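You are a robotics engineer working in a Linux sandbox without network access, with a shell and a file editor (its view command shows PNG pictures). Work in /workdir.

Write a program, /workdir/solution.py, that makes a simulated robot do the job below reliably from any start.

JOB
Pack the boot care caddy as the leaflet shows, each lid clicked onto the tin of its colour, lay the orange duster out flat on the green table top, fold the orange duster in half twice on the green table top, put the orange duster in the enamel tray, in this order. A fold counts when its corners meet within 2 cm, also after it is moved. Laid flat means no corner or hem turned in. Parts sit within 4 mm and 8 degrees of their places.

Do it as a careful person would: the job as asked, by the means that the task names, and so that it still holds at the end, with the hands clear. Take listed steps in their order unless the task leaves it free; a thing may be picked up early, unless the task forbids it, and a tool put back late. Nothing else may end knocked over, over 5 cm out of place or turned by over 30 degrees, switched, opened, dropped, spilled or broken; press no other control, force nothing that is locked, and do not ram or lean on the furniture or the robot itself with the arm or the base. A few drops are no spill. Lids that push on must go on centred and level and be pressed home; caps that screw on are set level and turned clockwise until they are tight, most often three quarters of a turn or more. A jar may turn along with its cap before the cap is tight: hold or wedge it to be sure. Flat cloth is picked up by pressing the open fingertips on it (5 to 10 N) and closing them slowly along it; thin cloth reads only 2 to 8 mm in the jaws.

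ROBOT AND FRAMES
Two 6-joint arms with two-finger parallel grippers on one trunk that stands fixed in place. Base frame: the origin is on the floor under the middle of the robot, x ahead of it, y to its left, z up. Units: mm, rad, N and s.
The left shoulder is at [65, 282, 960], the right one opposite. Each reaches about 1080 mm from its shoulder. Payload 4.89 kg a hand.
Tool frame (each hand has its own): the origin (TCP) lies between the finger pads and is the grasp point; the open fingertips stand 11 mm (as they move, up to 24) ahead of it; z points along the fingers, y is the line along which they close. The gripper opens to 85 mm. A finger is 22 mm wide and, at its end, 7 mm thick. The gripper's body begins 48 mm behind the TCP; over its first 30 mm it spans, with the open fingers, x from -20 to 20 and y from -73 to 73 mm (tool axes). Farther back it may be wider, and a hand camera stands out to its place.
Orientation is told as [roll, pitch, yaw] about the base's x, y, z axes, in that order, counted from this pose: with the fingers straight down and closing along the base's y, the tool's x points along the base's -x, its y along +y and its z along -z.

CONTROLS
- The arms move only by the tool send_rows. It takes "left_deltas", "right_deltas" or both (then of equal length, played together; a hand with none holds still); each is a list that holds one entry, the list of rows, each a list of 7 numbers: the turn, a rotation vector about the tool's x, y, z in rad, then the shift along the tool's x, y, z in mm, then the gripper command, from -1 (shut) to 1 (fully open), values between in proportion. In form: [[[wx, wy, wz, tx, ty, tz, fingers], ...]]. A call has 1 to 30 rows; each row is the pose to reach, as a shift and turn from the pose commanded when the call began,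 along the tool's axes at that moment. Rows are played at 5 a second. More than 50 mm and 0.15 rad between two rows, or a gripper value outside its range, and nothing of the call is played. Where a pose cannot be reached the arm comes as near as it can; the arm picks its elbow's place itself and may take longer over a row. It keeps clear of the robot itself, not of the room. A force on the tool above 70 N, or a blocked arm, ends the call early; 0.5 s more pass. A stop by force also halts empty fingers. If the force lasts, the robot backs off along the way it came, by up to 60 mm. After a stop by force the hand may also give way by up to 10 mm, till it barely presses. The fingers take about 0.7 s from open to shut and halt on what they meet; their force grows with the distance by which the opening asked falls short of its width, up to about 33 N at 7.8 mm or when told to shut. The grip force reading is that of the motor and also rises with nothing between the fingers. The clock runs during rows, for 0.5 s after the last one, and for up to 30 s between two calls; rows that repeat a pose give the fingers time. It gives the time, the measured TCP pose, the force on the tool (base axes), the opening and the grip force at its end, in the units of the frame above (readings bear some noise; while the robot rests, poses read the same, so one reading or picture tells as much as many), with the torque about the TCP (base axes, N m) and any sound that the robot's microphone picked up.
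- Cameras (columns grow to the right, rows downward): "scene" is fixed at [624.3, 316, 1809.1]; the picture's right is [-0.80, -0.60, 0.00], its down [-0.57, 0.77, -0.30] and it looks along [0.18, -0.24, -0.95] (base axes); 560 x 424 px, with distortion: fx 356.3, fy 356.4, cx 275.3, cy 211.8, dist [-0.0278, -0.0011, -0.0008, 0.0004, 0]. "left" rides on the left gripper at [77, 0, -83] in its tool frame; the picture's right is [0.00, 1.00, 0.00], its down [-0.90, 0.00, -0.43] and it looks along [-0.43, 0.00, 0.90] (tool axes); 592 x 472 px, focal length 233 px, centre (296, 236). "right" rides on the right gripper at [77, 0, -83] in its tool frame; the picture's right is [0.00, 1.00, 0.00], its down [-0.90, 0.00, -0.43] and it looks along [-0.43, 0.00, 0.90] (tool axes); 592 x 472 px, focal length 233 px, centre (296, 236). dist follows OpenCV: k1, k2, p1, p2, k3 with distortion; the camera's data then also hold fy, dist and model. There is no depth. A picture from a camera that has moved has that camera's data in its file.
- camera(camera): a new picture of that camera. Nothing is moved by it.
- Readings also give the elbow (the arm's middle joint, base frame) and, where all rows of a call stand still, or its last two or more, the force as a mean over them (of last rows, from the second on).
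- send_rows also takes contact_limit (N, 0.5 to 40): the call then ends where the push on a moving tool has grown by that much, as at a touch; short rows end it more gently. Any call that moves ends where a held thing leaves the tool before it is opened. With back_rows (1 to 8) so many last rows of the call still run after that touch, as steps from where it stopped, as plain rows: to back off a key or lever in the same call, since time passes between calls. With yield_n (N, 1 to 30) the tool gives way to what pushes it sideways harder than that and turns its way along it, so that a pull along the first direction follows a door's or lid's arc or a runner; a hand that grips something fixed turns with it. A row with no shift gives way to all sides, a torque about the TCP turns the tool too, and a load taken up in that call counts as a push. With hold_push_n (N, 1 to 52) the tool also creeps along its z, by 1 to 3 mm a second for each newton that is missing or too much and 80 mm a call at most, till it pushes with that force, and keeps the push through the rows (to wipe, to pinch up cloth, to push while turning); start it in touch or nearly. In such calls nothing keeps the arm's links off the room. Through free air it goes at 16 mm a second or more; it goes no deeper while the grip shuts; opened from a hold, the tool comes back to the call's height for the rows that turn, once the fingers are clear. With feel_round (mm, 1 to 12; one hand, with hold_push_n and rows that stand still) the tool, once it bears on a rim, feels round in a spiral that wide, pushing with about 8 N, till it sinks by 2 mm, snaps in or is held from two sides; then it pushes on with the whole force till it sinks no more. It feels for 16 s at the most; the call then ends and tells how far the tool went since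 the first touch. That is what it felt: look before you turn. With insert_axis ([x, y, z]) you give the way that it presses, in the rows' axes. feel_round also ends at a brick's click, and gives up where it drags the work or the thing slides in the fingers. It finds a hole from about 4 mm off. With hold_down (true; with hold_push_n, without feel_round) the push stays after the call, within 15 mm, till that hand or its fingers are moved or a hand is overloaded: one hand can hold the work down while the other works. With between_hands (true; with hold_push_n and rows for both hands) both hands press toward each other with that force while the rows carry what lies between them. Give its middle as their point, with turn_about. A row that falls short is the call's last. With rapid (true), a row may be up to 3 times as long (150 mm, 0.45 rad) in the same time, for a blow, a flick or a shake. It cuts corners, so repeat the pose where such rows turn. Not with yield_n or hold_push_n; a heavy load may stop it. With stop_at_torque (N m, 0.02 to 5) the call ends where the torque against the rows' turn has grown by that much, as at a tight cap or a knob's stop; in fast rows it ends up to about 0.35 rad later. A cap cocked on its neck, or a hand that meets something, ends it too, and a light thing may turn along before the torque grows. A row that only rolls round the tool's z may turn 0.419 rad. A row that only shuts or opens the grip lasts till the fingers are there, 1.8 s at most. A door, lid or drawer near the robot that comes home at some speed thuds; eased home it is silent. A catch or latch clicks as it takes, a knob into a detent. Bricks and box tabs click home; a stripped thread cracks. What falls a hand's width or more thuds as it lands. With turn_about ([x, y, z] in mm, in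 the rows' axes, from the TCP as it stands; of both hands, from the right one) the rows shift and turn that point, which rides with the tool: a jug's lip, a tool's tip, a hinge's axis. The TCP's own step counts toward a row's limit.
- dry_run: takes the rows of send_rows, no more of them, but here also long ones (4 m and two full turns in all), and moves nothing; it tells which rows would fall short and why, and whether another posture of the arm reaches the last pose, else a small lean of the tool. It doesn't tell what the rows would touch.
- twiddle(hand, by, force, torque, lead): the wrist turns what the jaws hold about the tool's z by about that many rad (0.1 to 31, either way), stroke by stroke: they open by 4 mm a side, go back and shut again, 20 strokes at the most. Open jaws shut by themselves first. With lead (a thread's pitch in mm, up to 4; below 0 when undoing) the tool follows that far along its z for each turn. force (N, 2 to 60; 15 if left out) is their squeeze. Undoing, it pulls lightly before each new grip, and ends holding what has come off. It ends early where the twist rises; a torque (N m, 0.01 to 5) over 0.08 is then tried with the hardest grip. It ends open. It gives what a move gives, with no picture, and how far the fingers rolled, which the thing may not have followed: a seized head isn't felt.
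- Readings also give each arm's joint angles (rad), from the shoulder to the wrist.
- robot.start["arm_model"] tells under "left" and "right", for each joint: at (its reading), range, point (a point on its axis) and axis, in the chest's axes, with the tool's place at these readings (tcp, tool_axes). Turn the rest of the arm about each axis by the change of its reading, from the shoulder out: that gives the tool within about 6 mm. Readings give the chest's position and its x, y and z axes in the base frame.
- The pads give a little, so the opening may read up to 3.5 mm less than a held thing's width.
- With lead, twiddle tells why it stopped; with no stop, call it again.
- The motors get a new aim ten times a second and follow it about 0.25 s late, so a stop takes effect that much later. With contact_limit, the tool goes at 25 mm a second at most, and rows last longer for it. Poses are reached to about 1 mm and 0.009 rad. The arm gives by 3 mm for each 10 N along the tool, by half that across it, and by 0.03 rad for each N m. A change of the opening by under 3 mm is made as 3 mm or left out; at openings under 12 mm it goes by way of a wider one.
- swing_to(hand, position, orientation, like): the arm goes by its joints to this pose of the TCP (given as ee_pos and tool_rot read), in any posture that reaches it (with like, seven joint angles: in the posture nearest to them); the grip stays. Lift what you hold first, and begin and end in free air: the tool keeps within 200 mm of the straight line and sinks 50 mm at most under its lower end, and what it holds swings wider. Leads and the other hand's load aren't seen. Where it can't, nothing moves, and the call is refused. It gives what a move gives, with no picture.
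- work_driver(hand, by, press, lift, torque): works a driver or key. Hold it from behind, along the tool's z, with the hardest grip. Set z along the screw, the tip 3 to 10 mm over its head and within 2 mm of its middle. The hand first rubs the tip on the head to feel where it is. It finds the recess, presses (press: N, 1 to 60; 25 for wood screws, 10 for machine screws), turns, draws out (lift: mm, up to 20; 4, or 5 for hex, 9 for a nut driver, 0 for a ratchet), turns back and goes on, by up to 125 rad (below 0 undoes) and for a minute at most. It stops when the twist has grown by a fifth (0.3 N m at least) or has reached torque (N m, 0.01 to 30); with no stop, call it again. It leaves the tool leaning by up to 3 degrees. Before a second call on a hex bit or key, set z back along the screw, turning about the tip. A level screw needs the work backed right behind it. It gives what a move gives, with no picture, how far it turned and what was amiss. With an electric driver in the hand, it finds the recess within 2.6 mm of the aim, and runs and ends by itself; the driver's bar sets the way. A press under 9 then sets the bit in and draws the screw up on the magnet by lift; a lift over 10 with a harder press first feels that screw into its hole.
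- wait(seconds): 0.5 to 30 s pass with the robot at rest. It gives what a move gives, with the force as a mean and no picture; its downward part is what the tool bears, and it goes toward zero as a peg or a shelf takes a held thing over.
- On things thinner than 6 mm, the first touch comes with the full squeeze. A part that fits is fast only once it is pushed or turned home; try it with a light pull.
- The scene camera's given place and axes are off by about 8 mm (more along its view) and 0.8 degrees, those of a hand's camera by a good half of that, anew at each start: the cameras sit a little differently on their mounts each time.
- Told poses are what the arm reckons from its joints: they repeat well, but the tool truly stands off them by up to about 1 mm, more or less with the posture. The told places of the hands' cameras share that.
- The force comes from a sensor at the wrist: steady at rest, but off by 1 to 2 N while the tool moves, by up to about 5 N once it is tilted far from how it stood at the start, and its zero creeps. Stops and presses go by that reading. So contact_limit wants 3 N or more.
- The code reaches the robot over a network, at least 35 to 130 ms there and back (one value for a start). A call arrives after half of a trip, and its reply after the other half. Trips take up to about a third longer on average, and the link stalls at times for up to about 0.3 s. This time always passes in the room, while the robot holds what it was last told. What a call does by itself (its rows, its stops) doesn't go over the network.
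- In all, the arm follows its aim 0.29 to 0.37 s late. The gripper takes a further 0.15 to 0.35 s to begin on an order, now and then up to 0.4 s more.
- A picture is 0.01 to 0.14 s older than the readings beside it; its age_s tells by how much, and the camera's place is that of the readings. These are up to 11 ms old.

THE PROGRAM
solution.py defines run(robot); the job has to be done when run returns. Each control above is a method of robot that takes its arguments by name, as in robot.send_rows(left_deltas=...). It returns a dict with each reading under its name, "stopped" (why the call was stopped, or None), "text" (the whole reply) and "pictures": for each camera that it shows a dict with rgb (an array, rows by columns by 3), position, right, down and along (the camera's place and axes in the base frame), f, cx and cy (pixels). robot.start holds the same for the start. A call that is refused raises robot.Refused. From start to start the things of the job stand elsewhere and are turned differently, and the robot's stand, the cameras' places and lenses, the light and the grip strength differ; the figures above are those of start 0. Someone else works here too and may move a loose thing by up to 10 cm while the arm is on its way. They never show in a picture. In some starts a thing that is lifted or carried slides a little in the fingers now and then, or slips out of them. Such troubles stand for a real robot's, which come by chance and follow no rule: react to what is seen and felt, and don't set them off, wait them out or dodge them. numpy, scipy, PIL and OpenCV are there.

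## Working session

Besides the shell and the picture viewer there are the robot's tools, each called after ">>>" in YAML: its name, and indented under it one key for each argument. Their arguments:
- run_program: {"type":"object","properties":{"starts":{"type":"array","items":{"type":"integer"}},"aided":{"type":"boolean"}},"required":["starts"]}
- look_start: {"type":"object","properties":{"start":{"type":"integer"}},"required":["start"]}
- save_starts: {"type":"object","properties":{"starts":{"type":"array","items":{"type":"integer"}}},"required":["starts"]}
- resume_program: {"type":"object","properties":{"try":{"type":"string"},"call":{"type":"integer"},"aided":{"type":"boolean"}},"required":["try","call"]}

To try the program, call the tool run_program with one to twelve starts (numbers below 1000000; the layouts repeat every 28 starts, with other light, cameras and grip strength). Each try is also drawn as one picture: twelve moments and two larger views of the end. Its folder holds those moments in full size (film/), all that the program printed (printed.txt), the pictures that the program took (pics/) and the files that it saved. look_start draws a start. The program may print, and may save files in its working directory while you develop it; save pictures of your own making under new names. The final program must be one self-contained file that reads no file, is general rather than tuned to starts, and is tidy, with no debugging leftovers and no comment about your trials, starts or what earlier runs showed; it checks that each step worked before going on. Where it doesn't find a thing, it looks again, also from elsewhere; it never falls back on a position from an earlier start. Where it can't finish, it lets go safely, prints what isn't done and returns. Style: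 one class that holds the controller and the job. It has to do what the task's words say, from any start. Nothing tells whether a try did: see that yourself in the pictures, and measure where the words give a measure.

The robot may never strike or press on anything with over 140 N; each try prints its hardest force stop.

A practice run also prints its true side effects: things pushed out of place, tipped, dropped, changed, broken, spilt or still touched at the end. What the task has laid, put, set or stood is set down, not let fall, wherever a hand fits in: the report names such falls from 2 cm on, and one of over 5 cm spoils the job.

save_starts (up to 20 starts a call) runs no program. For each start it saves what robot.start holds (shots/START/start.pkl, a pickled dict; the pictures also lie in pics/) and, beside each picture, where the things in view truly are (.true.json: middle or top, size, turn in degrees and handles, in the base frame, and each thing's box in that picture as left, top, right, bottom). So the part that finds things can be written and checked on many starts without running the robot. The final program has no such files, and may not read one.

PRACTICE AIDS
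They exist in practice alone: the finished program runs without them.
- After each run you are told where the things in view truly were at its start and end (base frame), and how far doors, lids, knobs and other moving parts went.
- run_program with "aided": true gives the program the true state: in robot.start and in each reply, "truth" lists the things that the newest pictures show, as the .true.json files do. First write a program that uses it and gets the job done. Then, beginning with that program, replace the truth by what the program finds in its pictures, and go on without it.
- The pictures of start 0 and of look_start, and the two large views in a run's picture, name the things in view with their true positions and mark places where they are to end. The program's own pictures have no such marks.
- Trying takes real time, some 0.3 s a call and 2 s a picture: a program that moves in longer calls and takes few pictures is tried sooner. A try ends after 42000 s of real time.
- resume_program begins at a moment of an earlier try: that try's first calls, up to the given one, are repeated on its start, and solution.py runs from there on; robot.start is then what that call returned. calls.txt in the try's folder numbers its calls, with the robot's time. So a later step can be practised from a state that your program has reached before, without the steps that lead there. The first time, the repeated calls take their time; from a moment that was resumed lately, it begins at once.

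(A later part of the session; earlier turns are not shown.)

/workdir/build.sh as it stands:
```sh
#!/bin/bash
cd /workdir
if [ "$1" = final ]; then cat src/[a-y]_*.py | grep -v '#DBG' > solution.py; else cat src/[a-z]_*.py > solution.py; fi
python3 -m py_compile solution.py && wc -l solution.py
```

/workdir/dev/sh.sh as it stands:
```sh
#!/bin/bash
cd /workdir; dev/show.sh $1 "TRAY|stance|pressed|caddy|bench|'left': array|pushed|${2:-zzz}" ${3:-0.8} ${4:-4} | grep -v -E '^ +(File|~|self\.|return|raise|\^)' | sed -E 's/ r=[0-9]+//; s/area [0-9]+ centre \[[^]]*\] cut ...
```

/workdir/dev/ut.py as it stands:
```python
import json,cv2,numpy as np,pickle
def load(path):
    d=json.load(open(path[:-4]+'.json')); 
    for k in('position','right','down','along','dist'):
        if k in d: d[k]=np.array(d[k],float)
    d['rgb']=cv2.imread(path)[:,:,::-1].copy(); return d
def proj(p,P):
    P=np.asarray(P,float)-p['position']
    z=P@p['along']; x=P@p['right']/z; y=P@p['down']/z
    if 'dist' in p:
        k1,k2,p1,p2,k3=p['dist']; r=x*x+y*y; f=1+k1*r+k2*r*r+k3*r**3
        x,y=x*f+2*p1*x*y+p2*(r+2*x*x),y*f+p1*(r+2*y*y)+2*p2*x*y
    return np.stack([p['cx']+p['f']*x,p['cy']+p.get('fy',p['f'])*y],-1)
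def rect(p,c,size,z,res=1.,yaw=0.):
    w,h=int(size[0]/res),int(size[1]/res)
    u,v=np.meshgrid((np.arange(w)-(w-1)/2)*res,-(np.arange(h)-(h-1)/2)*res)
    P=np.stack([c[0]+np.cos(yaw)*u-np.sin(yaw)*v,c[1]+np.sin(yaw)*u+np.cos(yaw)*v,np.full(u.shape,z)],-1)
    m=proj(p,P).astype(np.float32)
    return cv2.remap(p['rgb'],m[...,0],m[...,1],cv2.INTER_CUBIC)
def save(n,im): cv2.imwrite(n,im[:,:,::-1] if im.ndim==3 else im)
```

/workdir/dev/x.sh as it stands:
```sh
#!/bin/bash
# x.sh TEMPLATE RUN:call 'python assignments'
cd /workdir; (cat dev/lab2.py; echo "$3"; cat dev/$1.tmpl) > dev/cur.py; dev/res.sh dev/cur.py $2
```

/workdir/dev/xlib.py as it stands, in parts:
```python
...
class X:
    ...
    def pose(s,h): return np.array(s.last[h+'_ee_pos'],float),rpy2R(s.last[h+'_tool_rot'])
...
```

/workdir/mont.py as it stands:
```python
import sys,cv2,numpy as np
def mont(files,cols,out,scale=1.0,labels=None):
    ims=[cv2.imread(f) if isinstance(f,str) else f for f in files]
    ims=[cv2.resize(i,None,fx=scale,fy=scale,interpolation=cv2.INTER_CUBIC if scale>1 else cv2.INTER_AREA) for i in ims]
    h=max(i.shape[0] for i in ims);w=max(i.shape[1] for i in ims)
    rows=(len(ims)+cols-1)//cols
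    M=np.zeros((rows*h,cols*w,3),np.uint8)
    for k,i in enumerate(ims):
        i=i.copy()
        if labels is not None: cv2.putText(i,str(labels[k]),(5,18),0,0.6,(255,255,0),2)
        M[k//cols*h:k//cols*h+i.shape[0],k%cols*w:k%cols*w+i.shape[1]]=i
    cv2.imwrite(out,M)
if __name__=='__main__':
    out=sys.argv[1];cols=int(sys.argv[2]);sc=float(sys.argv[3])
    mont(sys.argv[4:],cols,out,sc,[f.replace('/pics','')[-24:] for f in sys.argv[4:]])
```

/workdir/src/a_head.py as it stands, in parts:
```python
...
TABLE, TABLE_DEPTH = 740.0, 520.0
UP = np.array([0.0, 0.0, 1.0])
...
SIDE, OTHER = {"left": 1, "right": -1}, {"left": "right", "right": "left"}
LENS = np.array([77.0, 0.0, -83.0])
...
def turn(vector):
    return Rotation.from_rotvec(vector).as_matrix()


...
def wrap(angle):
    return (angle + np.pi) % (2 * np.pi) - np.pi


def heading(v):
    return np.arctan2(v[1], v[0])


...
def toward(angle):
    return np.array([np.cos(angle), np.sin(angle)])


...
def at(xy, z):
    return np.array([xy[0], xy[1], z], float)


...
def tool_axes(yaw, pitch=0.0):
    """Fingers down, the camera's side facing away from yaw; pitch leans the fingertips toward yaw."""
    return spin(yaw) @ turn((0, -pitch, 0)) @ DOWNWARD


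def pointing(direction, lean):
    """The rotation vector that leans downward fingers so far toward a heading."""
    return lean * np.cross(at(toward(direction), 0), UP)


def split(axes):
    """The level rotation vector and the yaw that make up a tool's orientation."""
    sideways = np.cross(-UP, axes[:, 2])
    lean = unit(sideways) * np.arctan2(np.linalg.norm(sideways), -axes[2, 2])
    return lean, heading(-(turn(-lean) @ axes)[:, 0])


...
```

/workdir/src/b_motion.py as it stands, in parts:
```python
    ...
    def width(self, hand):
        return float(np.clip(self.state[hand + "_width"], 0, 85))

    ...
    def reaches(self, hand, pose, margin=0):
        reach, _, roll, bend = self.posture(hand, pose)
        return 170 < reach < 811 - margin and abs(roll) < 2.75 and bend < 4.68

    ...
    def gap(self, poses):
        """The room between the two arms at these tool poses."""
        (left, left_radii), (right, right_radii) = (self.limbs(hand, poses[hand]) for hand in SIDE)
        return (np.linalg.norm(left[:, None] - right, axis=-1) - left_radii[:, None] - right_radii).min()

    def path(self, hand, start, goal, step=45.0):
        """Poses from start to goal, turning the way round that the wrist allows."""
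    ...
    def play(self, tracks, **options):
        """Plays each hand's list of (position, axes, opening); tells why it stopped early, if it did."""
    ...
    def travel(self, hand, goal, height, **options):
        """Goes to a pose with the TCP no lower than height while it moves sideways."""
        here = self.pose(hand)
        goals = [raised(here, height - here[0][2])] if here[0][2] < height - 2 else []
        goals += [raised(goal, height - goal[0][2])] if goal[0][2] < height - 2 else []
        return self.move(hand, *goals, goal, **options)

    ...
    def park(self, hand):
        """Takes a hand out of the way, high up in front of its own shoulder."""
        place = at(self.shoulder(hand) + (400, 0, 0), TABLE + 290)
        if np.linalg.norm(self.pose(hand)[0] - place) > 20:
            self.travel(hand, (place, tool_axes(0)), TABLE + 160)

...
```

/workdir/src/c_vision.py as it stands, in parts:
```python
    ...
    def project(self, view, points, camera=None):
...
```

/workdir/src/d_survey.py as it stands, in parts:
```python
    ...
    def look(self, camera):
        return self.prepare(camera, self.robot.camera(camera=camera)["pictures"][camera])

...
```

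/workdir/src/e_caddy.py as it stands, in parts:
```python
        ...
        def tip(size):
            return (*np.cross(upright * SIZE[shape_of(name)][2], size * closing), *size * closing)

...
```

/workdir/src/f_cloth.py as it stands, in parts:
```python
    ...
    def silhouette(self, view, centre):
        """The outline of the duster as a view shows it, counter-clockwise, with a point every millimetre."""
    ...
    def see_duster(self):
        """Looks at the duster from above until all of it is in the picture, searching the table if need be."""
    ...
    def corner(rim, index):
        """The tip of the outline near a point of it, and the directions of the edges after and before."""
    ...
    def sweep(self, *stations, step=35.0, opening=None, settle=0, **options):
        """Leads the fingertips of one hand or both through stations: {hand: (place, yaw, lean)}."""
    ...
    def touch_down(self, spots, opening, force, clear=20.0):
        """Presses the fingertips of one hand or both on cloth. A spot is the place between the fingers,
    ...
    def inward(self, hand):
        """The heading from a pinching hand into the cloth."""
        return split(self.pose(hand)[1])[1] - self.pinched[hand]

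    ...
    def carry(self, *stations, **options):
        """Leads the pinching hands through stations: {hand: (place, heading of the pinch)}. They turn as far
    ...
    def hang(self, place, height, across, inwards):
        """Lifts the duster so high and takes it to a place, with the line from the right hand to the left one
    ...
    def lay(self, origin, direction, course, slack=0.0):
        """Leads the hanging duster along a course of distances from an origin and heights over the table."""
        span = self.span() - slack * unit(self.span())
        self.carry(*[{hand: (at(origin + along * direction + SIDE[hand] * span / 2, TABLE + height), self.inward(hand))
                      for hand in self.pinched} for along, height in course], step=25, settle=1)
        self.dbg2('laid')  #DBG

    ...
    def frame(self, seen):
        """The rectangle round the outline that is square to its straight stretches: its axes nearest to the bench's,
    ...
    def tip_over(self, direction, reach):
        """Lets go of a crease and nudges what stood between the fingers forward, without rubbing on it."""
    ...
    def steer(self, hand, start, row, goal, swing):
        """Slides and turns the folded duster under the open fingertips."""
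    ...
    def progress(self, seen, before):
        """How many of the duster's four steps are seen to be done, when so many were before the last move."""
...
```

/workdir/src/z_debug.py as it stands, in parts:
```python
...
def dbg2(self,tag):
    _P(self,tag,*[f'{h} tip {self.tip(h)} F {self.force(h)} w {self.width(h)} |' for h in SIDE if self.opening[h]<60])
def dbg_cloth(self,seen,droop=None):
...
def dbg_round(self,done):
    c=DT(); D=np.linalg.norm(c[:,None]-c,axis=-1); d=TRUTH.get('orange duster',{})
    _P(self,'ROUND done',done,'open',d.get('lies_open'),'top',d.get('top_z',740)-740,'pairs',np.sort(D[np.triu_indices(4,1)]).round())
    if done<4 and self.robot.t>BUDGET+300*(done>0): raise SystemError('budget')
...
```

```bash
cd /workdir; for d in runs/0[0-4]*; do n=$(grep -c "pinched" $d/dbg.txt 2>/dev/null); echo -n "$(basename $d | sed 's/_start/_/'):$n "; done; echo; grep -n "def look_at" -A28 src/d_survey.py; sed -n 1,60p dev/off.py
```

```text
003_0: 004_8: 006_15: 006_43: 007_0: 007_16: 007_26: 007_27: 007_5: 007_6: 008_113:0 008_114:0 008_115:0 008_116:0 008_119:0 008_121:0 008_122:0 008_123:0 008_124:0 008_125:0 008_126:0 008_133:0 009_113:3 010_113:2 011_113:2 012_10:1 012_11:1 012_15:1 012_16:1 012_2:1 012_21:1 012_23:1 012_25:1 012_26:1 012_4:1 012_6:1 012_7:1 013_1:1 013_11:1 013_23:1 013_25:1 014_115:2 015_126:2 016_126: 017_126:2 018_126:4 019_126:1 020_126:5 021_126:0 022_126:0 023_126:1 024_126:2 025_126:2 026_126:0 027_126:1 028_126:1 029_126:1 030_126:1 031_126:1 032_126:1 033_126:1 034_126:1 035_126:2 036_126:1 037_126:1 038_115:8 039_115:1 040_115:2 041_115:2 042_115:2 043_115:1 044_196:5 044_197:7 044_198:0 044_200:22 044_201:20 044_203:5 044_205:8 044_207:0 044_213:0 044_215:16 044_219:4 044_223:0 045_115:2 046_196:0 047_196:1 048_196:0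 049_196:0 
6:    def look_at(self, hand, target, distance, twist=0.0, opening=None):
7-        """Takes a picture of a place from above, with the hand twisted so far from the arm's heading."""
8-        bearing = self.posture(hand, (target, tool_axes(0)))[1]
9-        outward = spin(bearing)[:, 1]
10-        for lean in np.radians(np.arange(0, 60, 4)):
11-            axes = turn(-lean * outward) @ tool_axes(bearing + twist)
12-            pose = target - axes @ (distance * np.array([-0.17, 0, 0.985]) + LENS), axes
13-            pose = raised(pose, max(TABLE + 135 - pose[0][2], 0))
14-            if self.reaches(hand, pose, 5):
15-                break
16-        while self.table and self.room(pose, 85, {}) < 25:
17-            pose = pose[0] - 10 * self.table.axes[:, 1], pose[1]
18-        self.travel(hand, pose, TABLE + 135, opening=opening, settle=2)
19-        return self.look(hand)
20-
21-    def bare_table(self, views, places):
22-        """Where any of the views shows the green of the table."""
23-        bare = np.zeros(places.shape[:2], bool)
24-        for view in views:
25-            tone, shown = self.plan_view(view, places, TABLE)
26-            green = shown & (self.likeness(tone, "table") > 0.8)
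27-            bare |= ndimage.binary_opening(green, iterations=2)
28-        return bare
29-
30-    def map_table(self, views):
31-        """Finds the table top as a rectangle, its second axis pointing to the back, where the caddy stands."""
32-        places = self.grid((700, 0), 900, 5)
33-        labels, count = ndimage.label(ndimage.binary_closing(self.bare_table(views, places), iterations=2))
34-        if not count:
import sys,json,pickle,glob,time,numpy as np,cv2
sys.path.insert(0,'/workdir/dev'); sys.path.insert(0,'/workdir')
from ut import load
from mont import mont
np.set_printoptions(precision=2,suppress=True,linewidth=200)
src=''.join(open(f).read() for f in sorted(glob.glob('/workdir/src/[a-y]_*.py')))
exec(compile(src,'sol','exec'),globals())
NAMES={'boot care caddy':'wooden caddy','black polish tin':'black tin','red polish tin':'red tin','green polish tin':'green tin','black tin lid':'black lid','red tin lid':'red lid','green tin lid':'green lid','black shoe brush':'black brush','yellow shoe brush':'yellow brush','leather oil bottle':'oil bottle'}
def truth(s):
    T={}
    for c in ['scene','left','right']:
        for t in json.load(open(f'/workdir/shots/{s}/pics/000_{c}.true.json'))['things']: T[NAMES.get(t['name'],t['name'])]=t
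    return T
CAM=np.array([[0,1,0],[-0.9024,0,-0.4309],[-0.4309,0,0.9024]]).T
def blank():
    j=Job.__new__(Job); j.table_colour={}; j.mount={}; j.things={}; j.table=None; j.calibrated=set(); j.dbg_hand=lambda *a:None; j.dbg_caddy=lambda *a:None; j.packed=[]; j.packer='left'; j.state={'chest position':[0,0,960.]}; return j
def getview(j,path,width=85):
    p=load(path); cam=path[:-4].split('_')[-1]
    A=np.array([p['right'],p['down'],p['along']]).T; R=A@CAM.T; pos=p['position']-R@LENS
    j.pose=lambda h:(pos,R); j.width=lambda h:width
    return j.prepare(cam,p)
def draw(j,view,fits,scale=1,mask=True):
    im=np.ascontiguousarray(np.asarray(view.lens['rgb'])[:,:,::-1]); im=cv2.resize(im,None,fx=scale,fy=scale,interpolation=cv2.INTER_CUBIC)
    if mask:
        cs,_=cv2.findContours(cv2.resize((view.free<.5).astype(np.uint8),None,fx=scale,fy=scale),cv2.RETR_LIST,cv2.CHAIN_APPROX_SIMPLE); cv2.drawContours(im,cs,-1,(255,0,255),1)
    for n,f in fits.items():
        if f is None: continue
        px=(j.project(view,f.pose[0]+f.local@f.pose[1].T)+.5)*scale-.5
        for q in px: cv2.circle(im,tuple(np.round(q*16).astype(int)),8,(255,255,0),-1,cv2.LINE_AA,4)
        cv2.putText(im,f'{n} {f.support:.2f}',tuple((px.mean(0)+[-30,-15*scale]).astype(int)),0,.4,(0,0,255),1)
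    return im
def replay(run):
    L=pickle.load(open(f'/workdir/runs/{run}/log.pkl','rb'))
    fs=[f for f in sorted(glob.glob(f'/workdir/runs/{run}/pics/*.png'),key=lambda f:int(f.split('/')[-1].split('_')[0])) if not f.split('/')[-1].startswith('000_')]
    assert len(fs)>=len(L),(len(fs),len(L))
    for e,f in zip(L,fs): e['file']=f
    return {e['call']:e for e in L}
def restore(e,mount=None):
    j=blank(); j.mount=dict(mount or e['mount']); j.things=dict(e['things']); j.calibrated=set(j.mount); j.packed=list(e['packed']); j.table=e['table']; j.table_colour=dict(e['colour'])
    j.pose=lambda h:e['hands'][h][:2]; j.width=lambda h:e['hands'][h][2]
    return j,j.prepare(e['camera'],load(e['file']))
def tpose(t,n):
    return np.array(t['centre'])-UP*SIZE[shape_of(n)][2]/2,spin(np.radians(t['yaw']))
```

```bash
cd /workdir; cat dev/res.sh dev/lab2.py dev/show.sh; cat dev/nip.inc | head -50; for r in 021 022 023 024 025 026 027 028 029 030 031 032 033 034 035 036 037 039 040 041 042 043; do echo "$r: $(grep -E 'pinched' runs/${r}_*/dbg.txt | sed -E 's/.*pinched//; s/tip \[[^]]*\] F \[[^]]*\]//g' | tr '\n' ';')"; done
```

```text
#!/bin/bash
# res.sh EXPFILE RUN... : solution for resumed tries (state of the last look of each run)
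cd /workdir; ./build.sh >/dev/null
X=$1; shift
python3 - "$@" >> solution.py <<'P'
import sys,pickle,base64
S={}
for r in sys.argv[1:]:
    r,_,c=r.partition(':')
    L=pickle.load(open(f'/workdir/runs/{r}/log.pkl','rb')); e=L[-1]
    lines=[l.split() for l in open(f'/workdir/runs/{r}/calls.txt') if l.split() and l.split()[0].isdigit()]
    t=float([l for l in lines if not c or l[0]==c][-1][1])
    S[t]=dict(mount=e['mount'],things=e['things'],packed=e['packed'],table=e['table'],table_colour=e['colour'],calibrated=set(e['mount']),**e.get('extra',{}))
print('STATE=',repr(base64.b64encode(pickle.dumps(S)).decode()))
P
cat $X >> solution.py; python3 -m py_compile solution.py
def snap(j,tag,hands=('right',),box=(200,380,206,386)):
    for h in hands:
        v=j.look(h); a,b,c,d=box
        im=cv2.resize(np.ascontiguousarray(np.asarray(v.lens['rgb'])[a:b,c:d,::-1]),(440,440),interpolation=cv2.INTER_CUBIC)
        cv2.imwrite(f'near_{j.robot.n:03}.png',cv2.putText(im,h+' '+tag,(3,432),0,.6,(0,255,255),1))
    d=TRUTH['orange duster']; j.P('SNAP',tag,'open',d['lies_open'],'top',d['top_z']-740,(DT()-(0,0,740)).astype(int).tolist(),'@',d['call'])
def wrapsnap(name,after=True,hands=('right',),box=(170,350,206,386)):
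    f=getattr(Job,name)
    def g(s,*a,**k):
        r=f(s,*a,**k); snap(s,name,hands,box); return r
    setattr(Job,name,g)
HANG=False
#!/bin/bash
# show.sh RUNPREFIX : log and montage of the plan views
cd /workdir
for r in runs/$1*; do echo $r; tail -4 $r/printed.txt | grep -v '^$' | cut -c1-200; grep -v -e 'force on the tool changed' $r/dbg.txt | grep -v -E "${2:-zzzz}" | cut -c1-190; done
python3 mont.py v/a.png ${4:-4} ${3:-0.9} $(ls runs/$1*/cloth_*.png runs/$1*/near_*.png 2>/dev/null | sed -E 's/(.*)\/([a-z]+)_([0-9]+)\.png/\1 \3 &/' | sort | cut -d' ' -f3)
def raw(j,v,tag,box=(36,436,96,496)):
    a,b,c,d=box
    im=np.ascontiguousarray(np.asarray(v.lens['rgb'])[:,:,::-1]).copy()
    for k,q in enumerate(DT()): cv2.circle(im,tuple(j.project(v,q).round().astype(int).tolist()),3,(255,0,0),1)
    im=cv2.resize(im[a:b,c:d],(440,440),interpolation=cv2.INTER_CUBIC)[::-1,::-1].copy()
    cv2.imwrite(f'near_{j.robot.n:03}.png',cv2.putText(im,tag,(3,432),0,.6,(0,255,255),1))
    j.P('SNAP',tag,(DT()-(0,0,740)).astype(int).tolist(),'@',TRUTH['orange duster']['call'],[j.width(h) for h in SIDE])
def look_edge(j,hand,place):
    ax=tool_axes(heading(j.bench.ahead)-0.35*SIDE[hand],0.3)
    pose=at(place,TABLE)-ax@(230*np.array([-0.43,0,0.9])+LENS),ax
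    j.travel(hand,pose,TABLE+100,opening=85,settle=2)
    v=j.look(hand); raw(j,v,'edge'); return v
def nip(j,hand,tip,inward):
    side,ahead=SIDE[hand],j.bench.ahead
    a=np.clip(wrap(heading(inward)-heading(ahead)),-0.7,0.7); u=toward(heading(ahead)+a)
    over=(j.bench.edge-tip[:2])@ahead
    depth=min(30,(over-4-11*abs(np.sin(a)))/np.cos(a))
    goal=at(tip[:2]+depth*u,TABLE)
    for lean in np.arange(1.35,0.8,-0.05):
        stance=heading(u)+side*np.pi/2,lean*np.cross(at(u,0),UP); ax=turn(stance[1])@tool_axes(stance[0])
        if j.reaches(hand,(goal-at(50*u,0)-25*ax[:,2],ax)): break
    j.P('nip',hand,tip,'over',over,'depth',depth,'a',np.degrees(a),'lean',lean)
    j.sweep({hand:(goal-at(50*u,0),*stance)},step=45,opening=70,settle=2)
    raw(j,j.look(hand),'before')
    j.sweep({hand:(goal,*stance)},contact_limit=8)
    raw(j,j.look(hand),'at')
    j.grip(hand,0,4); j.dbg2('nipped')
    j.pinched[hand]=side*np.pi/2
    raw(j,j.look(hand),'shut')
def tail(j,hand):
    other=OTHER[hand]; place=j.bench.edge+60*SIDE[hand]*j.bench.aside
    for _ in range(5):
        look_edge(j,hand,place)
        c=DT(); out=(j.bench.edge-c[:,:2])@j.bench.ahead
        ln=np.where(out>-20,np.hypot(out,np.minimum(c[:,2]-740,0)),out); k=ln.argmax()
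        place=c[k,:2]+out[k]*j.bench.ahead; u=unit(j.tip(other)[:2]-place)
        j.P('tail',k,ln[k],c[k])
        if ln[k]<55: break
        j.carry({other:(j.tip(other)+at(u,0)*(ln[k]-42)/(u@j.bench.ahead),j.inward(other))},step=15,settle=1)
    nip(j,hand,c[k],u)
021: 
022: 
023:  left  w 0.0 | right  w 2.4 |;
024:  left  w 1.9 | right  w 2.7 |; left  w 57.5 | right  w 52.1 |;
025:  left  w 3.2 | right  w 3.5 |; left  w 4.1 | right  w 12.7 |;
026: 
027:  left  w 2.4 | right  w 3.2 |;
028:  left  w 3.2 | right  w 4.1 |;
029:  left  w 2.4 | right  w 4.1 |;
030:  left  w 2.4 | right  w 2.7 |;
031:  left  w 4.1 | right  w 4.1 |;
032:  left  w 4.1 | right  w 40.5 |;
033:  right  w 4.3 |;
034:  right  w 4.3 |;
035:  right  w 4.3 |; right  w 6.8 |;
036:  right  w 5.9 |;
037:  right  w 6.5 |;
039:  left  w 2.0 | right  w 2.0 |;
040:  right  w 4.3 |; right  w 6.8 |;
041:  right  w 4.3 |; right  w 6.8 |;
042:  right  w 4.0 |; right  w 7.2 |;
043:  right  w 4.0 |;
```

```bash
cd /workdir; grep -n "def tool_axes" -A6 src/a_head.py; grep -n "def pointing" -A5 src/a_head.py; grep -n "def fingertip" -A5 src/a_head.py; grep -n "def split" -A8 src/a_head.py; grep -n "def hand_hulls" -A16 src/a_head.py; grep -n "SIZE =" -A6 src/a_head.py; grep -n "    def look(" -A12 src/c_vision.py;  grep -n "def plan_view" -A14 src/c_vision.py; sed -n '326,345p' runs/058_start205/calls.txt | cut -c1-120
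```

```text
175:def tool_axes(yaw, pitch=0.0):
176-    """Fingers down, the camera's side facing away from yaw; pitch leans the fingertips toward yaw."""
177-    return spin(yaw) @ turn((0, -pitch, 0)) @ DOWNWARD
178-
179-
180-def pointing(direction, lean):
181-    """The rotation vector that leans downward fingers so far toward a heading."""
180:def pointing(direction, lean):
181-    """The rotation vector that leans downward fingers so far toward a heading."""
182-    return lean * np.cross(at(toward(direction), 0), UP)
183-
184-
185-def split(axes):
159:def fingertip(width):
160-    """How far the fingertips stand ahead of the TCP at this opening."""
161-    return np.sqrt(57.0 ** 2 - (width / 2 - 5) ** 2) - 31.9
162-
163-
164-def hand_hulls(width):
185:def split(axes):
186-    """The level rotation vector and the yaw that make up a tool's orientation."""
187-    sideways = np.cross(-UP, axes[:, 2])
188-    lean = unit(sideways) * np.arctan2(np.linalg.norm(sideways), -axes[2, 2])
189-    return lean, heading(-(turn(-lean) @ axes)[:, 0])
190-
191-
192-def compose(outer, inner):
193-    return outer[0] + outer[1] @ inner[0], outer[1] @ inner[1]
164:def hand_hulls(width):
165-    """Corners of convex pieces that together cover the gripper, in the tool frame."""
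166-    tip, half = fingertip(width), width / 2
167-    pieces = [[(11, half, tip), (11, half + 7, tip), (11, half, tip - 38), (11, half + 11, tip - 33)],
168-              [(14, half + 2, tip - 38), (14, half + 24, tip - 33), (20, half, tip - 46),
169-               (20, 8, -58), (14, half + 30, tip - 52), (14, max(half + 31, 50), -62)]]
170-    hulls = [np.array([(sx * x, side * y, z) for x, y, z in piece for sx in (-1, 1)], float)
171-             for piece in pieces for side in (-1, 1)]
172-    return hulls + [np.array(list(itertools.product((-30, 30), (-36, 36), (-70, -54))), float)]
173-
174-
175-def tool_axes(yaw, pitch=0.0):
176-    """Fingers down, the camera's side facing away from yaw; pitch leans the fingertips toward yaw."""
177-    return spin(yaw) @ turn((0, -pitch, 0)) @ DOWNWARD
178-
179-
180-def pointing(direction, lean):
18:SIZE = {"caddy": (125, 58, 26), "tin": (25, 25, 34), "lid": (28.5, 28.5, 12),
19-        "brush": (48, 14, 34), "bottle": (14, 14, 75), "tray": (100, 95, 25)}
20-# Where the foot of each part belongs in the caddy's frame, in the order of the leaflet.
21-SEATS = {"black tin": (-92, 22, 12), "red tin": (-24, 22, 12), "green tin": (44, 22, 12),
22-         "black lid": (-92, 22, 38), "red lid": (-24, 22, 38), "green lid": (44, 22, 38),
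23-         "black brush": (-62, -35, 12), "yellow brush": (62, -35, 12), "oil bottle": (103, 22, 12)}
24-# Height of the fingertips over the foot of a part when it is gripped.
65:    def plan_view(self, view, places, z, image=None):
66-        """What a view shows at these places on the level z, and where it shows anything."""
67-        pixels = self.project(view, np.dstack([places, np.full(places.shape[:2], z)]))
68-        return self.sample(view.tone if image is None else image, pixels), self.sample(view.free, pixels) > 0.99
69-
70-    @staticmethod
71-    def likeness(tone, colour):
72-        """From 0 to 1, how well tones fit a named colour."""
73-        red, blue, light = tone[..., 0], tone[..., 1], tone[..., 2]
74-        tests = {
75-            "table": lambda: ramp(red, 0.11, 0.05) * ramp(red, -0.25, -0.15) * ramp(abs(blue), 0.16, 0.09),
76-            "green": lambda: ramp(red, 0.07, 0.0),
77-            "red": lambda: ramp(red, 0.22, 0.3) * ramp(blue, -0.06, 0.03),
78-            "black": lambda: (ramp(red, 0.04, 0.09) * ramp(blue, 0.03, 0.08) * ramp(red - blue, 0.2, 0.1)
79-                              * ramp(light, 0.15, 0.0)),
326 670.2 s send_rows
327 670.3 s camera
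328 673.2 s send_rows
329 676.8 s send_rows
330 678.6 s send_rows
331 680.6 s send_rows
332 682.1 s send_rows
333 693.1 s send_rows
334 695.0 s send_rows
335 697.9 s send_rows
336 702.2 s send_rows
337 704.4 s send_rows
338 706.4 s send_rows
339 708.3 s send_rows
340 711.5 s send_rows
341 714.5 s send_rows
342 714.5 s camera
343 718.0 s send_rows
344 721.2 s send_rows
345 723.0 s send_rows
```

```bash
cd /workdir; cat > dev/side.inc <<'E'
def side_cam(j,hand,target,other_pose,yaws=(0,),lean=1.05,dist=270):
    best=None
    for yaw in yaws:
        ax=tool_axes(yaw,lean); pose=target-ax@(dist*np.array([-0.3,0,0.954])+LENS),ax
        g=j.gap({hand:pose,OTHER[hand]:other_pose})
        if j.reaches(hand,pose) and g>30: best=pose; break
    j.P('sidecam',yaw,g,best and best[0])
    j.cam_target=target
    if best: j.travel(hand,best,TABLE+100,opening=85,settle=1)
def peek(j,hand,tag,half=90):
    v=j.look(hand); c=j.project(v,j.cam_target).round().astype(int)
    im=np.ascontiguousarray(np.asarray(v.lens['rgb'])[max(c[1]-half,0):c[1]+half,max(c[0]-half,0):c[0]+half,::-1])
    im=cv2.resize(im,(440,440),interpolation=cv2.INTER_CUBIC)[::-1,::-1].copy()
    cv2.imwrite(f'near_{j.robot.n:03}.png',cv2.putText(im,tag,(3,432),0,.6,(0,255,255),1))
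def close_to(j,hand,goal,inward,drift,rate=4.0,force=6.0):
    o=j.width(hand) if j.opening[hand]>0 else 0
    ws=[*np.arange(o,max(goal,2.5),-rate)[1:],goal,goal]+[goal]*(goal==0)
    j.play({hand:[(j.pose(hand)[0]+at(inward,0)*(o-w)*drift,j.pose(hand)[1],w) for w in ws]},hold_push_n=force)
def finish_fold(j,hands):
    edge,ahead,aside=j.bench.edge,j.bench.ahead,j.bench.aside
    j.hang(edge-40*ahead,170,heading(aside),dict.fromkeys(hands,heading(ahead)))
    j.lay(edge,ahead,[(-40,35),(20,30),(120,15),(205,6)])
    j.tip_over(ahead,38); j.duster,j.crease=edge+145*ahead,ahead
def report(j,before):
    s=j.see_duster(); d=j.progress(s,before); j.dbg_round(d); return s
BUDGET=9999
E
(cat dev/side.inc; cat <<'E'
def experiment(j):
    j.pinched={}
    s=j.silhouette(j.look('left'),at(j.duster,TABLE)); j.dbg_cloth(s); fr=j.frame(s)
    h='right'; u=fr.aside
    side_cam(j,'left',at(s.centre-40*fr.ahead,TABLE+15),(at(s.centre,TABLE+20),tool_axes(0)),yaws=(-0.3,-0.45,-0.6,-0.75,-0.9))
    w=j.touch_down({h:(s.centre,u,-np.pi/2)},OPEN,6.0)[h]
    peek(j,'left','pressed')
    for g in STAGES:
        close_to(j,h,g,u,DRIFT); peek(j,'left',f'w {j.width(h)}')
    j.dbg2('pinched'); j.pinched[h]=w.flip*np.pi/2
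    j.carry({h:(j.tip(h)+60*UP,j.inward(h))},step=20); peek(j,'left',f'up w {j.width(h)}',120)
    j.park('left')
    finish_fold(j,[h]); report(j,2)
E
) > dev/x25.tmpl; dev/x.sh x25 "058_start205:342 058_start197:326 058_start196:335 058_start207:429" 'OPEN=72;DRIFT=0.5;STAGES=(56,40,22,0)'
```

```text
(no output)
```

>>> resume_program:
  try: "058_start205"
  call: 342
  aided: true

```text
start 205: the program ran to its end; ended at 761 s after 27 calls; force stops 0; side effects: none; picture: runs/059_start205/film.png
truly, at the start (base frame, mm): boot care caddy middle [966.0, 296.0, 753.0], turned -71.0 degrees; black polish tin middle [720.0, 298.0, 757.0], turned -60.0 degrees; red polish tin middle [745.0, 210.0, 757.0], turned -71.0 degrees; green polish tin middle [687.0, 50.0, 757.0], turned 33.0 degrees; black shoe brush middle [826.0, 170.0, 757.0], turned -74.0 degrees; yellow shoe brush middle [798.0, 374.0, 757.0], turned -176.0 degrees; leather oil bottle middle [880.0, -17.0, 777.0], turned -180.0 degrees; black tin lid middle [659.0, 206.0, 746.0], turned -90.0 degrees; red tin lid middle [652.0, 397.0, 746.0], turned -96.0 degrees; green tin lid middle [628.0, 301.0, 746.0], turned 80.0 degrees; orange duster middle [943.0, -376.0, 764.0], its own corners [[1001.0, -310.0, 744.0], [1025.0, -358.0, 745.0], [859.0, -373.0, 759.0], [884.0, -282.0, 746.0]], 28% lying open; green table top top [850.0, -260.0, 740.0], turned -90.0 degrees; tray top [737.0, -313.0, 744.0], turned -79.0 degrees; enamel tray middle [737.0, -313.0, 752.0], turned -79.0 degrees; roller wing nut middle [790.0, -725.0, 883.0], turned -90.0 degrees; end collar middle [790.0, -725.0, 866.0], turned -90.0 degrees
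truly, at the end (base frame, mm): boot care caddy middle [966.0, 296.0, 753.0], turned -71.0 degrees; black polish tin middle [956.0, 390.0, 769.0], turned -59.0 degrees; red polish tin middle [978.0, 325.0, 769.0], turned -59.0 degrees; green polish tin middle [1001.0, 262.0, 769.0], turned 46.0 degrees; black shoe brush middle [914.0, 341.0, 769.0], turned -71.0 degrees; yellow shoe brush middle [953.0, 225.0, 769.0], turned 109.0 degrees; leather oil bottle middle [1021.0, 206.0, 789.0], turned 171.0 degrees; black tin lid middle [956.0, 390.0, 783.0], turned -89.0 degrees; red tin lid middle [978.0, 325.0, 783.0], turned -131.0 degrees; green tin lid middle [1001.0, 262.0, 783.0], turned 69.0 degrees; orange duster middle [744.0, 8.0, 745.0], its own corners [[669.0, 67.0, 741.0], [688.0, 74.0, 741.0], [681.0, 92.0, 743.0], [667.0, 76.0, 743.0]], 28% lying open; green table top top [850.0, -260.0, 740.0], turned -90.0 degrees; tray top [737.0, -313.0, 744.0], turned -79.0 degrees; enamel tray middle [737.0, -313.0, 752.0], turned -79.0 degrees
```

```bash
cd /workdir; dev/sh.sh 059
```

```text
runs/059_start205
 1 t=714 CLOTH open 0.49 top 755.0 [[674,149,741],[668,144,746],[667,-147,742],[670,-147,741]]
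 1 t=714 sidecam -0.3 96.63149882391309 [552.6 45.8 838.4]
 15 t=734 pinched right tip [739.6 33.6 741.3] F [ 0.2 -2.4 5.7] w 3.3 |
 21 t=748 laid right tip [799. 0.3 748.4] F [-2.4 0.4 4.1] w 3.3 |
 27 t=761 CLOTH open 0.28 top 763.0 [[669,67,741],[688,74,741],[681,92,743],[667,76,743]]
 27 t=761 frame -4.7 161 163 fill 0.913 miss 16 blunt [0.5 2.5 2.7 1.1 0.4] [122. 92. 90. 118. 132.]
 27 t=761 ROUND done 3 open 0.28 top 23.0 pairs [ 9. 19. 20. 21. 21. 28.]
```

View /workdir/v/a.png

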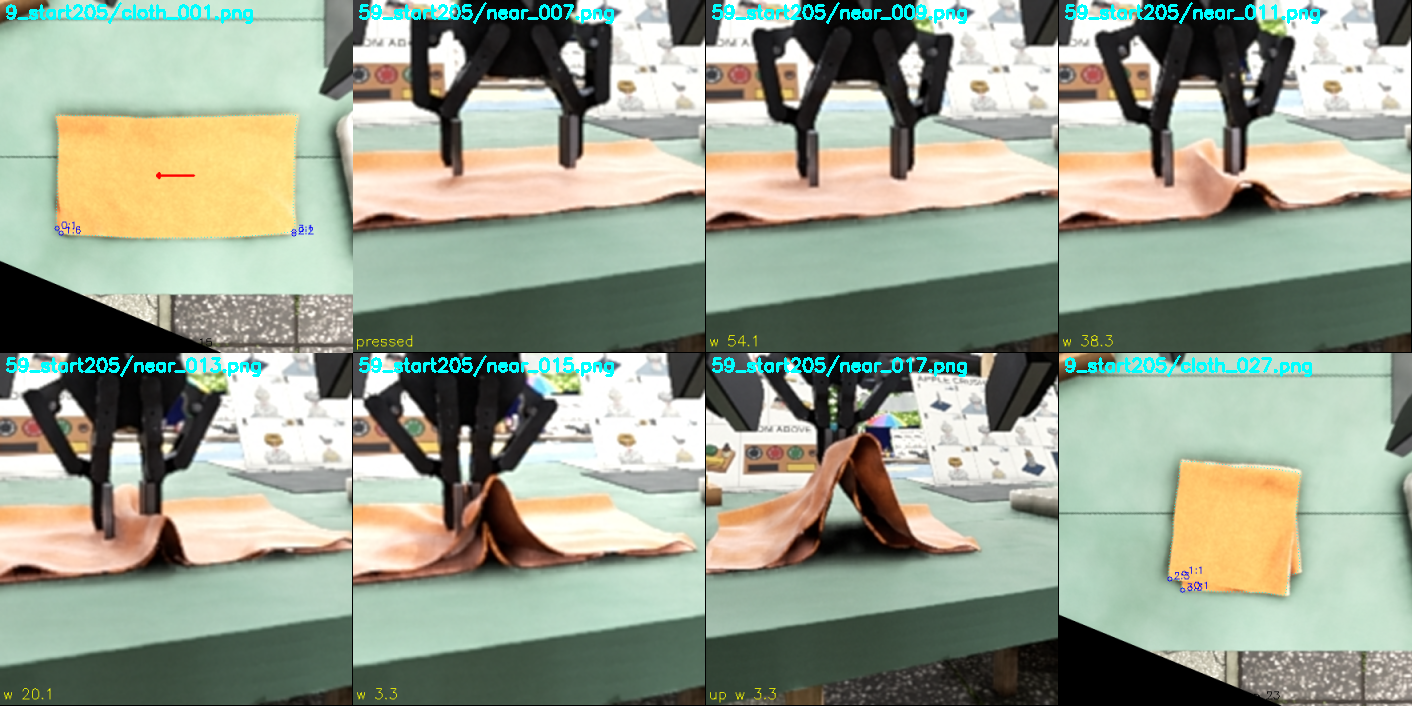

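```bash
cd /workdir; grep -l nipped runs/*/dbg.txt; grep -h -E "nip|SNAP (before|at|shut)" runs/04[5-9]*/dbg.txt runs/05[0-7]*/dbg.txt | sed -E 's/ r=[0-9]+//' | cut -c1-170 | head -40; ls runs/04[6-9]*/near* | head -30 | tr '\n' ' '
```

```text
runs/047_start196/dbg.txt
runs/049_start196/dbg.txt
runs/052_start115/dbg.txt
runs/054_start115/dbg.txt
 15 t=410 nip left [555. 109. 731.] over 37.00000000000002 depth 30 a -20.720171313054234
 17 t=414 SNAP before [[555, 109, -9], [588, 84, 2], [886, 82, 1], [705, 51, 1]] @ 17 [70.4, 2.4]
 19 t=415 SNAP at [[555, 109, -9], [588, 84, 2], [886, 82, 1], [705, 51, 1]] @ 19 [70.4, 2.4]
 20 t=418 nipped left tip [528.5 123.3 756.6] F [-2.9  3.8  4.7] w 0.0 | right tip [857.7   8.5 764.2] F [0.6 0.4 0.2] w 2.4 |
 21 t=418 SNAP shut [[555, 109, -9], [588, 84, 2], [886, 82, 1], [705, 51, 1]] @ 21 [0.0, 2.4]
  0 t=410 nip left [555. 109. 731.] over 37.00000000000002 depth 30 a -20.626480624709604 lean 1.15
  2 t=415 SNAP before [[555, 109, -9], [588, 84, 2], [886, 82, 1], [705, 51, 1]] @ 2 [70.4, 2.4]
  4 t=417 SNAP at [[555, 109, -9], [588, 84, 2], [886, 82, 1], [705, 51, 1]] @ 4 [70.4, 2.4]
  5 t=420 nipped left tip [583.9  98.1 742.6] F [-1.6  3.   9. ] w 2.0 | right tip [857.9   8.3 764.2] F [ 0.2  0.  -0.1] w 2.4 |
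  6 t=420 SNAP shut [[562, 106, 13], [589, 85, 1], [886, 82, 1], [705, 51, 1]] @ 6 [2.0, 2.4]
 41 t=347 nip left [547.4  49.5] jut 45 depth 28 in [-12.7 -11.5 123.2] blunt 2 lean 1.3
 44 t=357 nipped left tip [575.1  44.  740.3] F [ 0.4 -1.  -3.1] w 0.0 | right tip [792.   28.2 774. ] F [ 0.   0.4 -0.1] w 3.6 |
 50 t=367 nip left [547.1  48. ] jut 45 depth 28 in [-11.6 -11.5 124.1] blunt 1 lean 1.3
 53 t=377 nipped left tip [574.6  42.7 740.6] F [ 0.2 -1.2 -3. ] w 0.0 | right tip [792.   28.2 774. ] F [ 0.   0.8 -0.1] w 3.6 |
 59 t=387 nip left [547.4  47.4] jut 45 depth 28 in [-11.4 -11.5 125.5] blunt 1 lean 1.3
 62 t=397 nipped left tip [574.4  41.9 740.2] F [ 0.3 -1.5 -2.8] w 0.0 | right tip [792.   28.2 774. ] F [ 0.2  1.1 -0.2] w 3.6 |
 68 t=407 nip left [546.9  47.6] jut 45 depth 28 in [-11.2 -11.5 124.3] blunt 1 lean 1.3
 71 t=418 nipped left tip [574.8  41.5 739.9] F [ 0.8 -0.8 -2.8] w 0.0 | right tip [792.   28.2 774. ] F [-0.2  0.9 -0.1] w 3.6 |
 77 t=428 nip left [546.7  47.7] jut 45 depth 28 in [-11.7 -11.5 123.1] blunt 2 lean 1.3
 80 t=438 nipped left tip [574.9  41.6 739.9] F [ 0.3 -1.5 -2.9] w 0.0 | right tip [792.   28.2 774. ] F [ 0.   0.5 -0.2] w 3.6 |
 86 t=448 nip left [547.2  47.8] jut 45 depth 28 in [-12.  -11.5 124.3] blunt 1 lean 1.3
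 89 t=458 nipped left tip [575.1  42.9 740.1] F [ 0.2 -1.6 -3.1] w 0.0 | right tip [792.   28.2 774. ] F [ 0.   0.9 -0.1] w 3.6 |
 42 t=348 nip left [560.4  61.9] depth 25 in [-15.9 -17.2 121.9] blunt 3 lean 1.2000000000000002
 45 t=358 nipped left tip [584.4  54.5 740. ] F [-0.9 -0.6 -1.8] w 2.0 | right tip [805.3  26.9 774.4] F [ 0.2  0.6 -0.2] w 4.0 |
 67 t=393 nip right [554.7 125.3] depth 32 in [-11.7 -11.5  86.7] blunt 3 lean 1.3500000000000005
 70 t=404 nipped left tip [756.7 206.  779.4] F [-3.3  3.2 -2.6] w 2.0 | right tip [586.  118.5 739.8] F [ 1.4 -0.8  2.3] w 10.1 |
runs/047_start196/near_012.png runs/047_start196/near_015.png runs/047_start196/near_017.png runs/047_start196/near_019.png runs/047_start196/near_021.png runs/047_start196/near_023.png runs/047_start196/near_025.png runs/047_start196/near_027.png runs/049_start196/near_002.png runs/049_start196/near_004.png runs/049_start196/near_006.png runs/049_start196/near_008.png runs/049_start196/near_010.png runs/049_start196/near_012.png runs/049_start196/near_014.png 
```

```bash
cd /workdir; python3 - <<'E'
import pickle,numpy as np
np.set_printoptions(precision=0,suppress=True,linewidth=200)
try:
    s=pickle.load(open('shots/0/start.pkl','rb')); print([j['range'] for j in s['arm_model']['left']['joints']])
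except Exception as e: print(e, s['arm_model']['left'])
import sys; sys.path.insert(0,'dev')
import glob
for r in sorted(glob.glob('runs/058*')+glob.glob('runs/044*')+glob.glob('runs/012*')+glob.glob('runs/013*')):
    try: e=pickle.load(open(r+'/log.pkl','rb'))[-1]
    except Exception as x: print(r,x); continue
    b=e.get('extra',{}).get('bench'); n=int(r.split('start')[1])%28
    if b is None or 'enamel tray' not in e['things'] and not any('tray' in k for k in e['things']): continue
    T={k.split()[-1]:v for k,v in e['things'].items()}
    if not hasattr(b,'edge'): continue
    A=np.array([b.ahead,b.aside]).T
    print(r[5:],n,b.edge,b.ahead,'tray',(T['tray'][0][:2]-b.edge)@A,round(np.degrees(np.arctan2(*T['tray'][1][1::-1,0]))),'caddy',(T['caddy'][0][:2]-b.edge)@A,'bottle',(T['bottle'][0][:2]-b.edge)@A)
E
```

```text
'joints' {'at': [-0.03334, 0.15656, 0.00017, 1.70658, 1.86331, 1.57045, -0.03456], 'range': [[-2.96706, 2.96706], [-1.65806, 1.95477], [0.0, 0.0], [0.03491, 2.86234], [-1.15192, 4.76475], [-2.96706, 2.96706], [-3.05433, 3.05433]], 'point': [[60.0, 420.0, 0.0], [64.6, 282.1, 0.0], [64.6, 282.1, 0.0], [126.4, 415.2, 419.8], [501.6, 427.8, 306.9], [505.8, 300.8, 306.9], [605.8, 304.1, 206.9]], 'axis': [[0.0, 0.0, -1.0], [-0.0334, 0.9994, 0.0], [0.0, 0.0, 0.0], [-0.0334, 0.9994, 0.0], [0.0334, -0.9994, 0.0], [0.9994, 0.0334, 0.0004], [-0.0004, 0.0003, 1.0]], 'slides': [False, False, False, False, False, False, False], 'tcp': [605.9, 304.1, 64.9], 'tool_axes': [[-1.0, 0.0011, -0.0004], [0.0011, 1.0, -0.0003], [0.0004, -0.0003, -1.0]]}
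044_start196 0 [592.  52.] [ 1. -0.] tray [ 138. -279.] 84 caddy [364. 300.] bottle [383. 196.]
044_start197 1 [592.  -8.] [ 1. -0.] tray [ 139. -344.] 89 caddy [365. 301.] bottle [330. 201.]
044_start198 2 [596.  -8.] [ 1. -0.] tray [ 144. -285.] 82 caddy [348. 290.] bottle [293. 380.]
044_start200 4 [592.  -0.] [ 1. -0.] tray [ 129. -379.] 96 caddy [370. 135.] bottle [348. 238.]
044_start201 5 [592.  40.] [ 1. -0.] tray [ 144. -296.] 74 caddy [392. 181.] bottle [372. 284.]
044_start203 7 [592.  -0.] [ 1. -0.] tray [ 159. -378.] 99 caddy [373. 194.] bottle [395.  91.]
044_start205 9 [593.  -1.] [1. 0.] tray [ 141. -313.] 101 caddy [375. 295.] bottle [430. 205.]
044_start215 19 [592. 104.] [ 1. -0.] tray [ 132. -288.] 84 caddy [377. 259.] bottle [420. 162.]
044_start219 23 [592.  -0.] [ 1. -0.] tray [ 137. -309.] 86 caddy [390. 180.] bottle [411.  77.]
058_start196 0 [592.  52.] [ 1. -0.] tray [ 134. -281.] 84 caddy [364. 299.] bottle [383. 196.]
058_start197 1 [592.  -4.] [ 1. -0.] tray [ 135. -344.] 89 caddy [369. 297.] bottle [334. 198.]
058_start201 5 [592.  36.] [ 1. -0.] tray [ 137. -294.] 74 caddy [392. 185.] bottle [372. 289.]
058_start203 7 [592.  -0.] [ 1. -0.] tray [ 153. -376.] 99 caddy [377. 198.] bottle [400.  95.]
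058_start205 9 [593.  -1.] [1. 0.] tray [ 143. -313.] 101 caddy [374. 294.] bottle [428. 204.]
058_start207 11 [592.  -0.] [ 1. -0.] tray [ 147. -307.] 81 caddy [370. 186.] bottle [392.  83.]
058_start212 16 [512.  95.] [0. 1.] tray [ 134. -409.] 7 caddy [411. 122.] bottle [406. 227.]
058_start215 19 [592. 104.] [ 1. -0.] tray [ 123. -287.] 84 caddy [377. 259.] bottle [420. 162.]
058_start219 23 [592.  16.] [ 1. -0.] tray [ 135. -327.] 85 caddy [389. 165.] bottle [409.  62.]
058_start222 26 [516. 144.] [0. 1.] tray [ 170. -440.] 0 caddy [406.  65.] bottle [384. 168.]
058_start223 27 [596. -64.] [ 1. -0.] tray [ 129. -335.] 89 caddy [322. 297.] bottle [344. 194.]
```

```bash
cd /workdir; cat > dev/clasp.inc <<'E'
def present(j,s,front,length,jut=34):
    """front: direction of the side that is to face the robot"""
    b=j.bench; fr=j.frame(s); swing=wrap(heading(-b.ahead)-heading(front))
    goal=b.edge+(length/2-jut)*b.ahead
    j.crease=b.ahead
    j.steer('left',fr.centre,toward(heading(front)+ROW),goal,swing)
def ends(j,s):
    fr=j.frame(s); out={}
    for h,side in SIDE.items():
        out[h]=[j.corner(s.rim,np.argmax(s.rim@(w*fr.ahead+side*fr.aside))).tip for w in(-1,1)]
    return fr,out
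def side_fold(j,s,lean=0.87,d0=0.35,d1=0.15,low=16,deep=22,back=0,pk=0.7):
    b=j.bench; fr,c=ends(j,s); st={}; en={}
    for h,side in SIDE.items():
        near,far=c[h]; inset=min((b.edge-near)@b.ahead-21,18)
        st[h]=near+inset*fr.ahead-side*deep*fr.aside; en[h]=far-(inset+back)*fr.ahead-side*deep*fr.aside
        j.P('ends',h,near,far,inset)
    def station(share,up,out=0.):
        o={}
        for h,side in SIDE.items():
            ln=pointing(heading(-side*b.aside),lean); ax=turn(ln)@-UP
            o[h]=(at(st[h]+(1-np.cos(np.pi*share))/2*(en[h]-st[h]),TABLE+up)-out*ax,heading(b.ahead)+side*(d0+share*(np.pi-d0-d1)-np.pi*UNDER),ln)
        return o
    j.sweep(station(0,110,30),step=45,opening=56)
    j.sweep(station(0,15,30),station(0,1,30),settle=1)
    j.sweep(station(0,1),contact_limit=8)
    j.cam_target=j.tip('left'); peek(j,'left','at',110)
    j.play({h:[(*j.pose(h),w) for w in(42,28,14,0,0,0)] for h in SIDE}); j.dbg2('clasped')
    peek(j,'left','shut',110)
    R=np.linalg.norm(en['left']-st['left'])/2
    j.sweep(*[station(sh,1+pk*R*np.sin(np.pi*sh)+low*sh) for sh in np.linspace(0,1,9)[1:]],step=18,settle=2); j.dbg2('over')
    j.cam_target=j.tip('left'); peek(j,'left','over',110); j.dbg_cloth(None)
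    j.play({h:[(*j.pose(h),w) for w in(14,14,14,14)] for h in SIDE})
    j.sweep(station(1,low,20),station(1,low,45),step=10)
    j.sweep(station(1,low+90,60))
    j.duster=(en['left']+en['right'])/2-0.45*R*b.ahead
E
(cat dev/side.inc dev/clasp.inc; cat <<'E'
def experiment(j):
    j.pinched={}
    s=j.silhouette(j.look('left'),at(j.duster,TABLE)); j.dbg_cloth(s); fr=j.frame(s)
    present(j,s,fr.aside,fr.width)
    s=report(j,2)
    side_fold(j,s); report(j,2)
E
) > dev/x26.tmpl; dev/x.sh x26 "058_start205:342" 'ROW=0;UNDER=1'
```

```text
(no output)
```

>>> resume_program:
  try: "058_start205"
  call: 342
  aided: true

```text
start 205: the program ran to its end; ended at 768 s after 23 calls; force stops 0; side effects: none; picture: runs/060_start205/film.png
truly, at the start (base frame, mm): boot care caddy middle [966.0, 296.0, 753.0], turned -71.0 degrees; black polish tin middle [720.0, 298.0, 757.0], turned -60.0 degrees; red polish tin middle [745.0, 210.0, 757.0], turned -71.0 degrees; green polish tin middle [687.0, 50.0, 757.0], turned 33.0 degrees; black shoe brush middle [826.0, 170.0, 757.0], turned -74.0 degrees; yellow shoe brush middle [798.0, 374.0, 757.0], turned -176.0 degrees; leather oil bottle middle [880.0, -17.0, 777.0], turned -180.0 degrees; black tin lid middle [659.0, 206.0, 746.0], turned -90.0 degrees; red tin lid middle [652.0, 397.0, 746.0], turned -96.0 degrees; green tin lid middle [628.0, 301.0, 746.0], turned 80.0 degrees; orange duster middle [943.0, -376.0, 764.0], its own corners [[1001.0, -310.0, 744.0], [1025.0, -358.0, 745.0], [859.0, -373.0, 759.0], [884.0, -282.0, 746.0]], 28% lying open; green table top top [850.0, -260.0, 740.0], turned -90.0 degrees; tray top [737.0, -313.0, 744.0], turned -79.0 degrees; enamel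 tray middle [737.0, -313.0, 752.0], turned -79.0 degrees; roller wing nut middle [790.0, -725.0, 883.0], turned -90.0 degrees; end collar middle [790.0, -725.0, 866.0], turned -90.0 degrees
truly, at the end (base frame, mm): boot care caddy middle [966.0, 296.0, 753.0], turned -71.0 degrees; green polish tin middle [1001.0, 262.0, 769.0], turned 46.0 degrees; black shoe brush middle [914.0, 341.0, 769.0], turned -71.0 degrees; yellow shoe brush middle [953.0, 225.0, 769.0], turned 109.0 degrees; leather oil bottle middle [1021.0, 206.0, 789.0], turned 171.0 degrees; black tin lid middle [956.0, 390.0, 783.0], turned -89.0 degrees; red tin lid middle [978.0, 325.0, 783.0], turned -131.0 degrees; green tin lid middle [1001.0, 262.0, 783.0], turned 69.0 degrees; orange duster middle [784.0, -57.0, 750.0], its own corners [[805.0, -139.0, 761.0], [845.0, -124.0, 754.0], [831.0, -118.0, 743.0], [829.0, -116.0, 741.0]], 22% lying open; green table top top [850.0, -260.0, 740.0], turned -90.0 degrees; tray top [737.0, -313.0, 744.0], turned -79.0 degrees; enamel tray middle [737.0, -313.0, 752.0], turned -79.0 degrees
```

```bash
cd /workdir; dev/sh.sh 060
```

```text
runs/060_start205
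 1 t=714 CLOTH open 0.49 top 755.0 [[674,149,741],[668,144,746],[667,-147,742],[670,-147,741]]
 9 t=732 CLOTH open 0.5 top 756.0 [[566,3,712],[557,-4,726],[816,-118,742],[818,-115,741]]
 9 t=732 frame -22.7 304 152 fill 0.942 miss 23 blunt [2.2 4.5 1.8 0.8] [113. 90. 84. 89.]
 9 t=732 ROUND done 0 open 0.5 top 16.0 pairs [ 4. 18. 279. 280. 283. 284.]
 9 t=732 ends left [604.8 130.8] [884.3 13.7] -33.506516412691354
 9 t=732 ends right [567.4 -11.9] [ 819.8 -118.8] 4.614664901191929
 14 t=750 clasped left tip [564.8 123. 741. ] F [-0.3 1. -1.5] w 0.0 | right tip [580.3 7.4 743.7] F [0.6 2.4 6.5] w 2.3 |
 16 t=757 over left tip [907.2 -18. 756.4] F [-0.4 0.3 -1.3] w 0.0 | right tip [823.5 -97.4 754.4] F [0.4 0.8 2.3] w 2.3 |
 17 t=757 CLOTH None open 0.22 top 796.0 [[804,-96,760],[846,-107,766],[831,-117,742],[829,-116,741]]
 23 t=768 CLOTH open 0.22 top 784.0 [[805,-139,761],[845,-124,754],[831,-118,743],[829,-116,741]]
 23 t=768 frame -12.7 141 179 fill 0.769 miss 24 blunt [ 2.1 0.5 10. 2.1 3.4] [ 98. 124. 85. 86. 95.]
 23 t=768 ROUND done 0 open 0.22 top 44.0 pairs [ 3. 19. 22. 38. 39. 43.]
```

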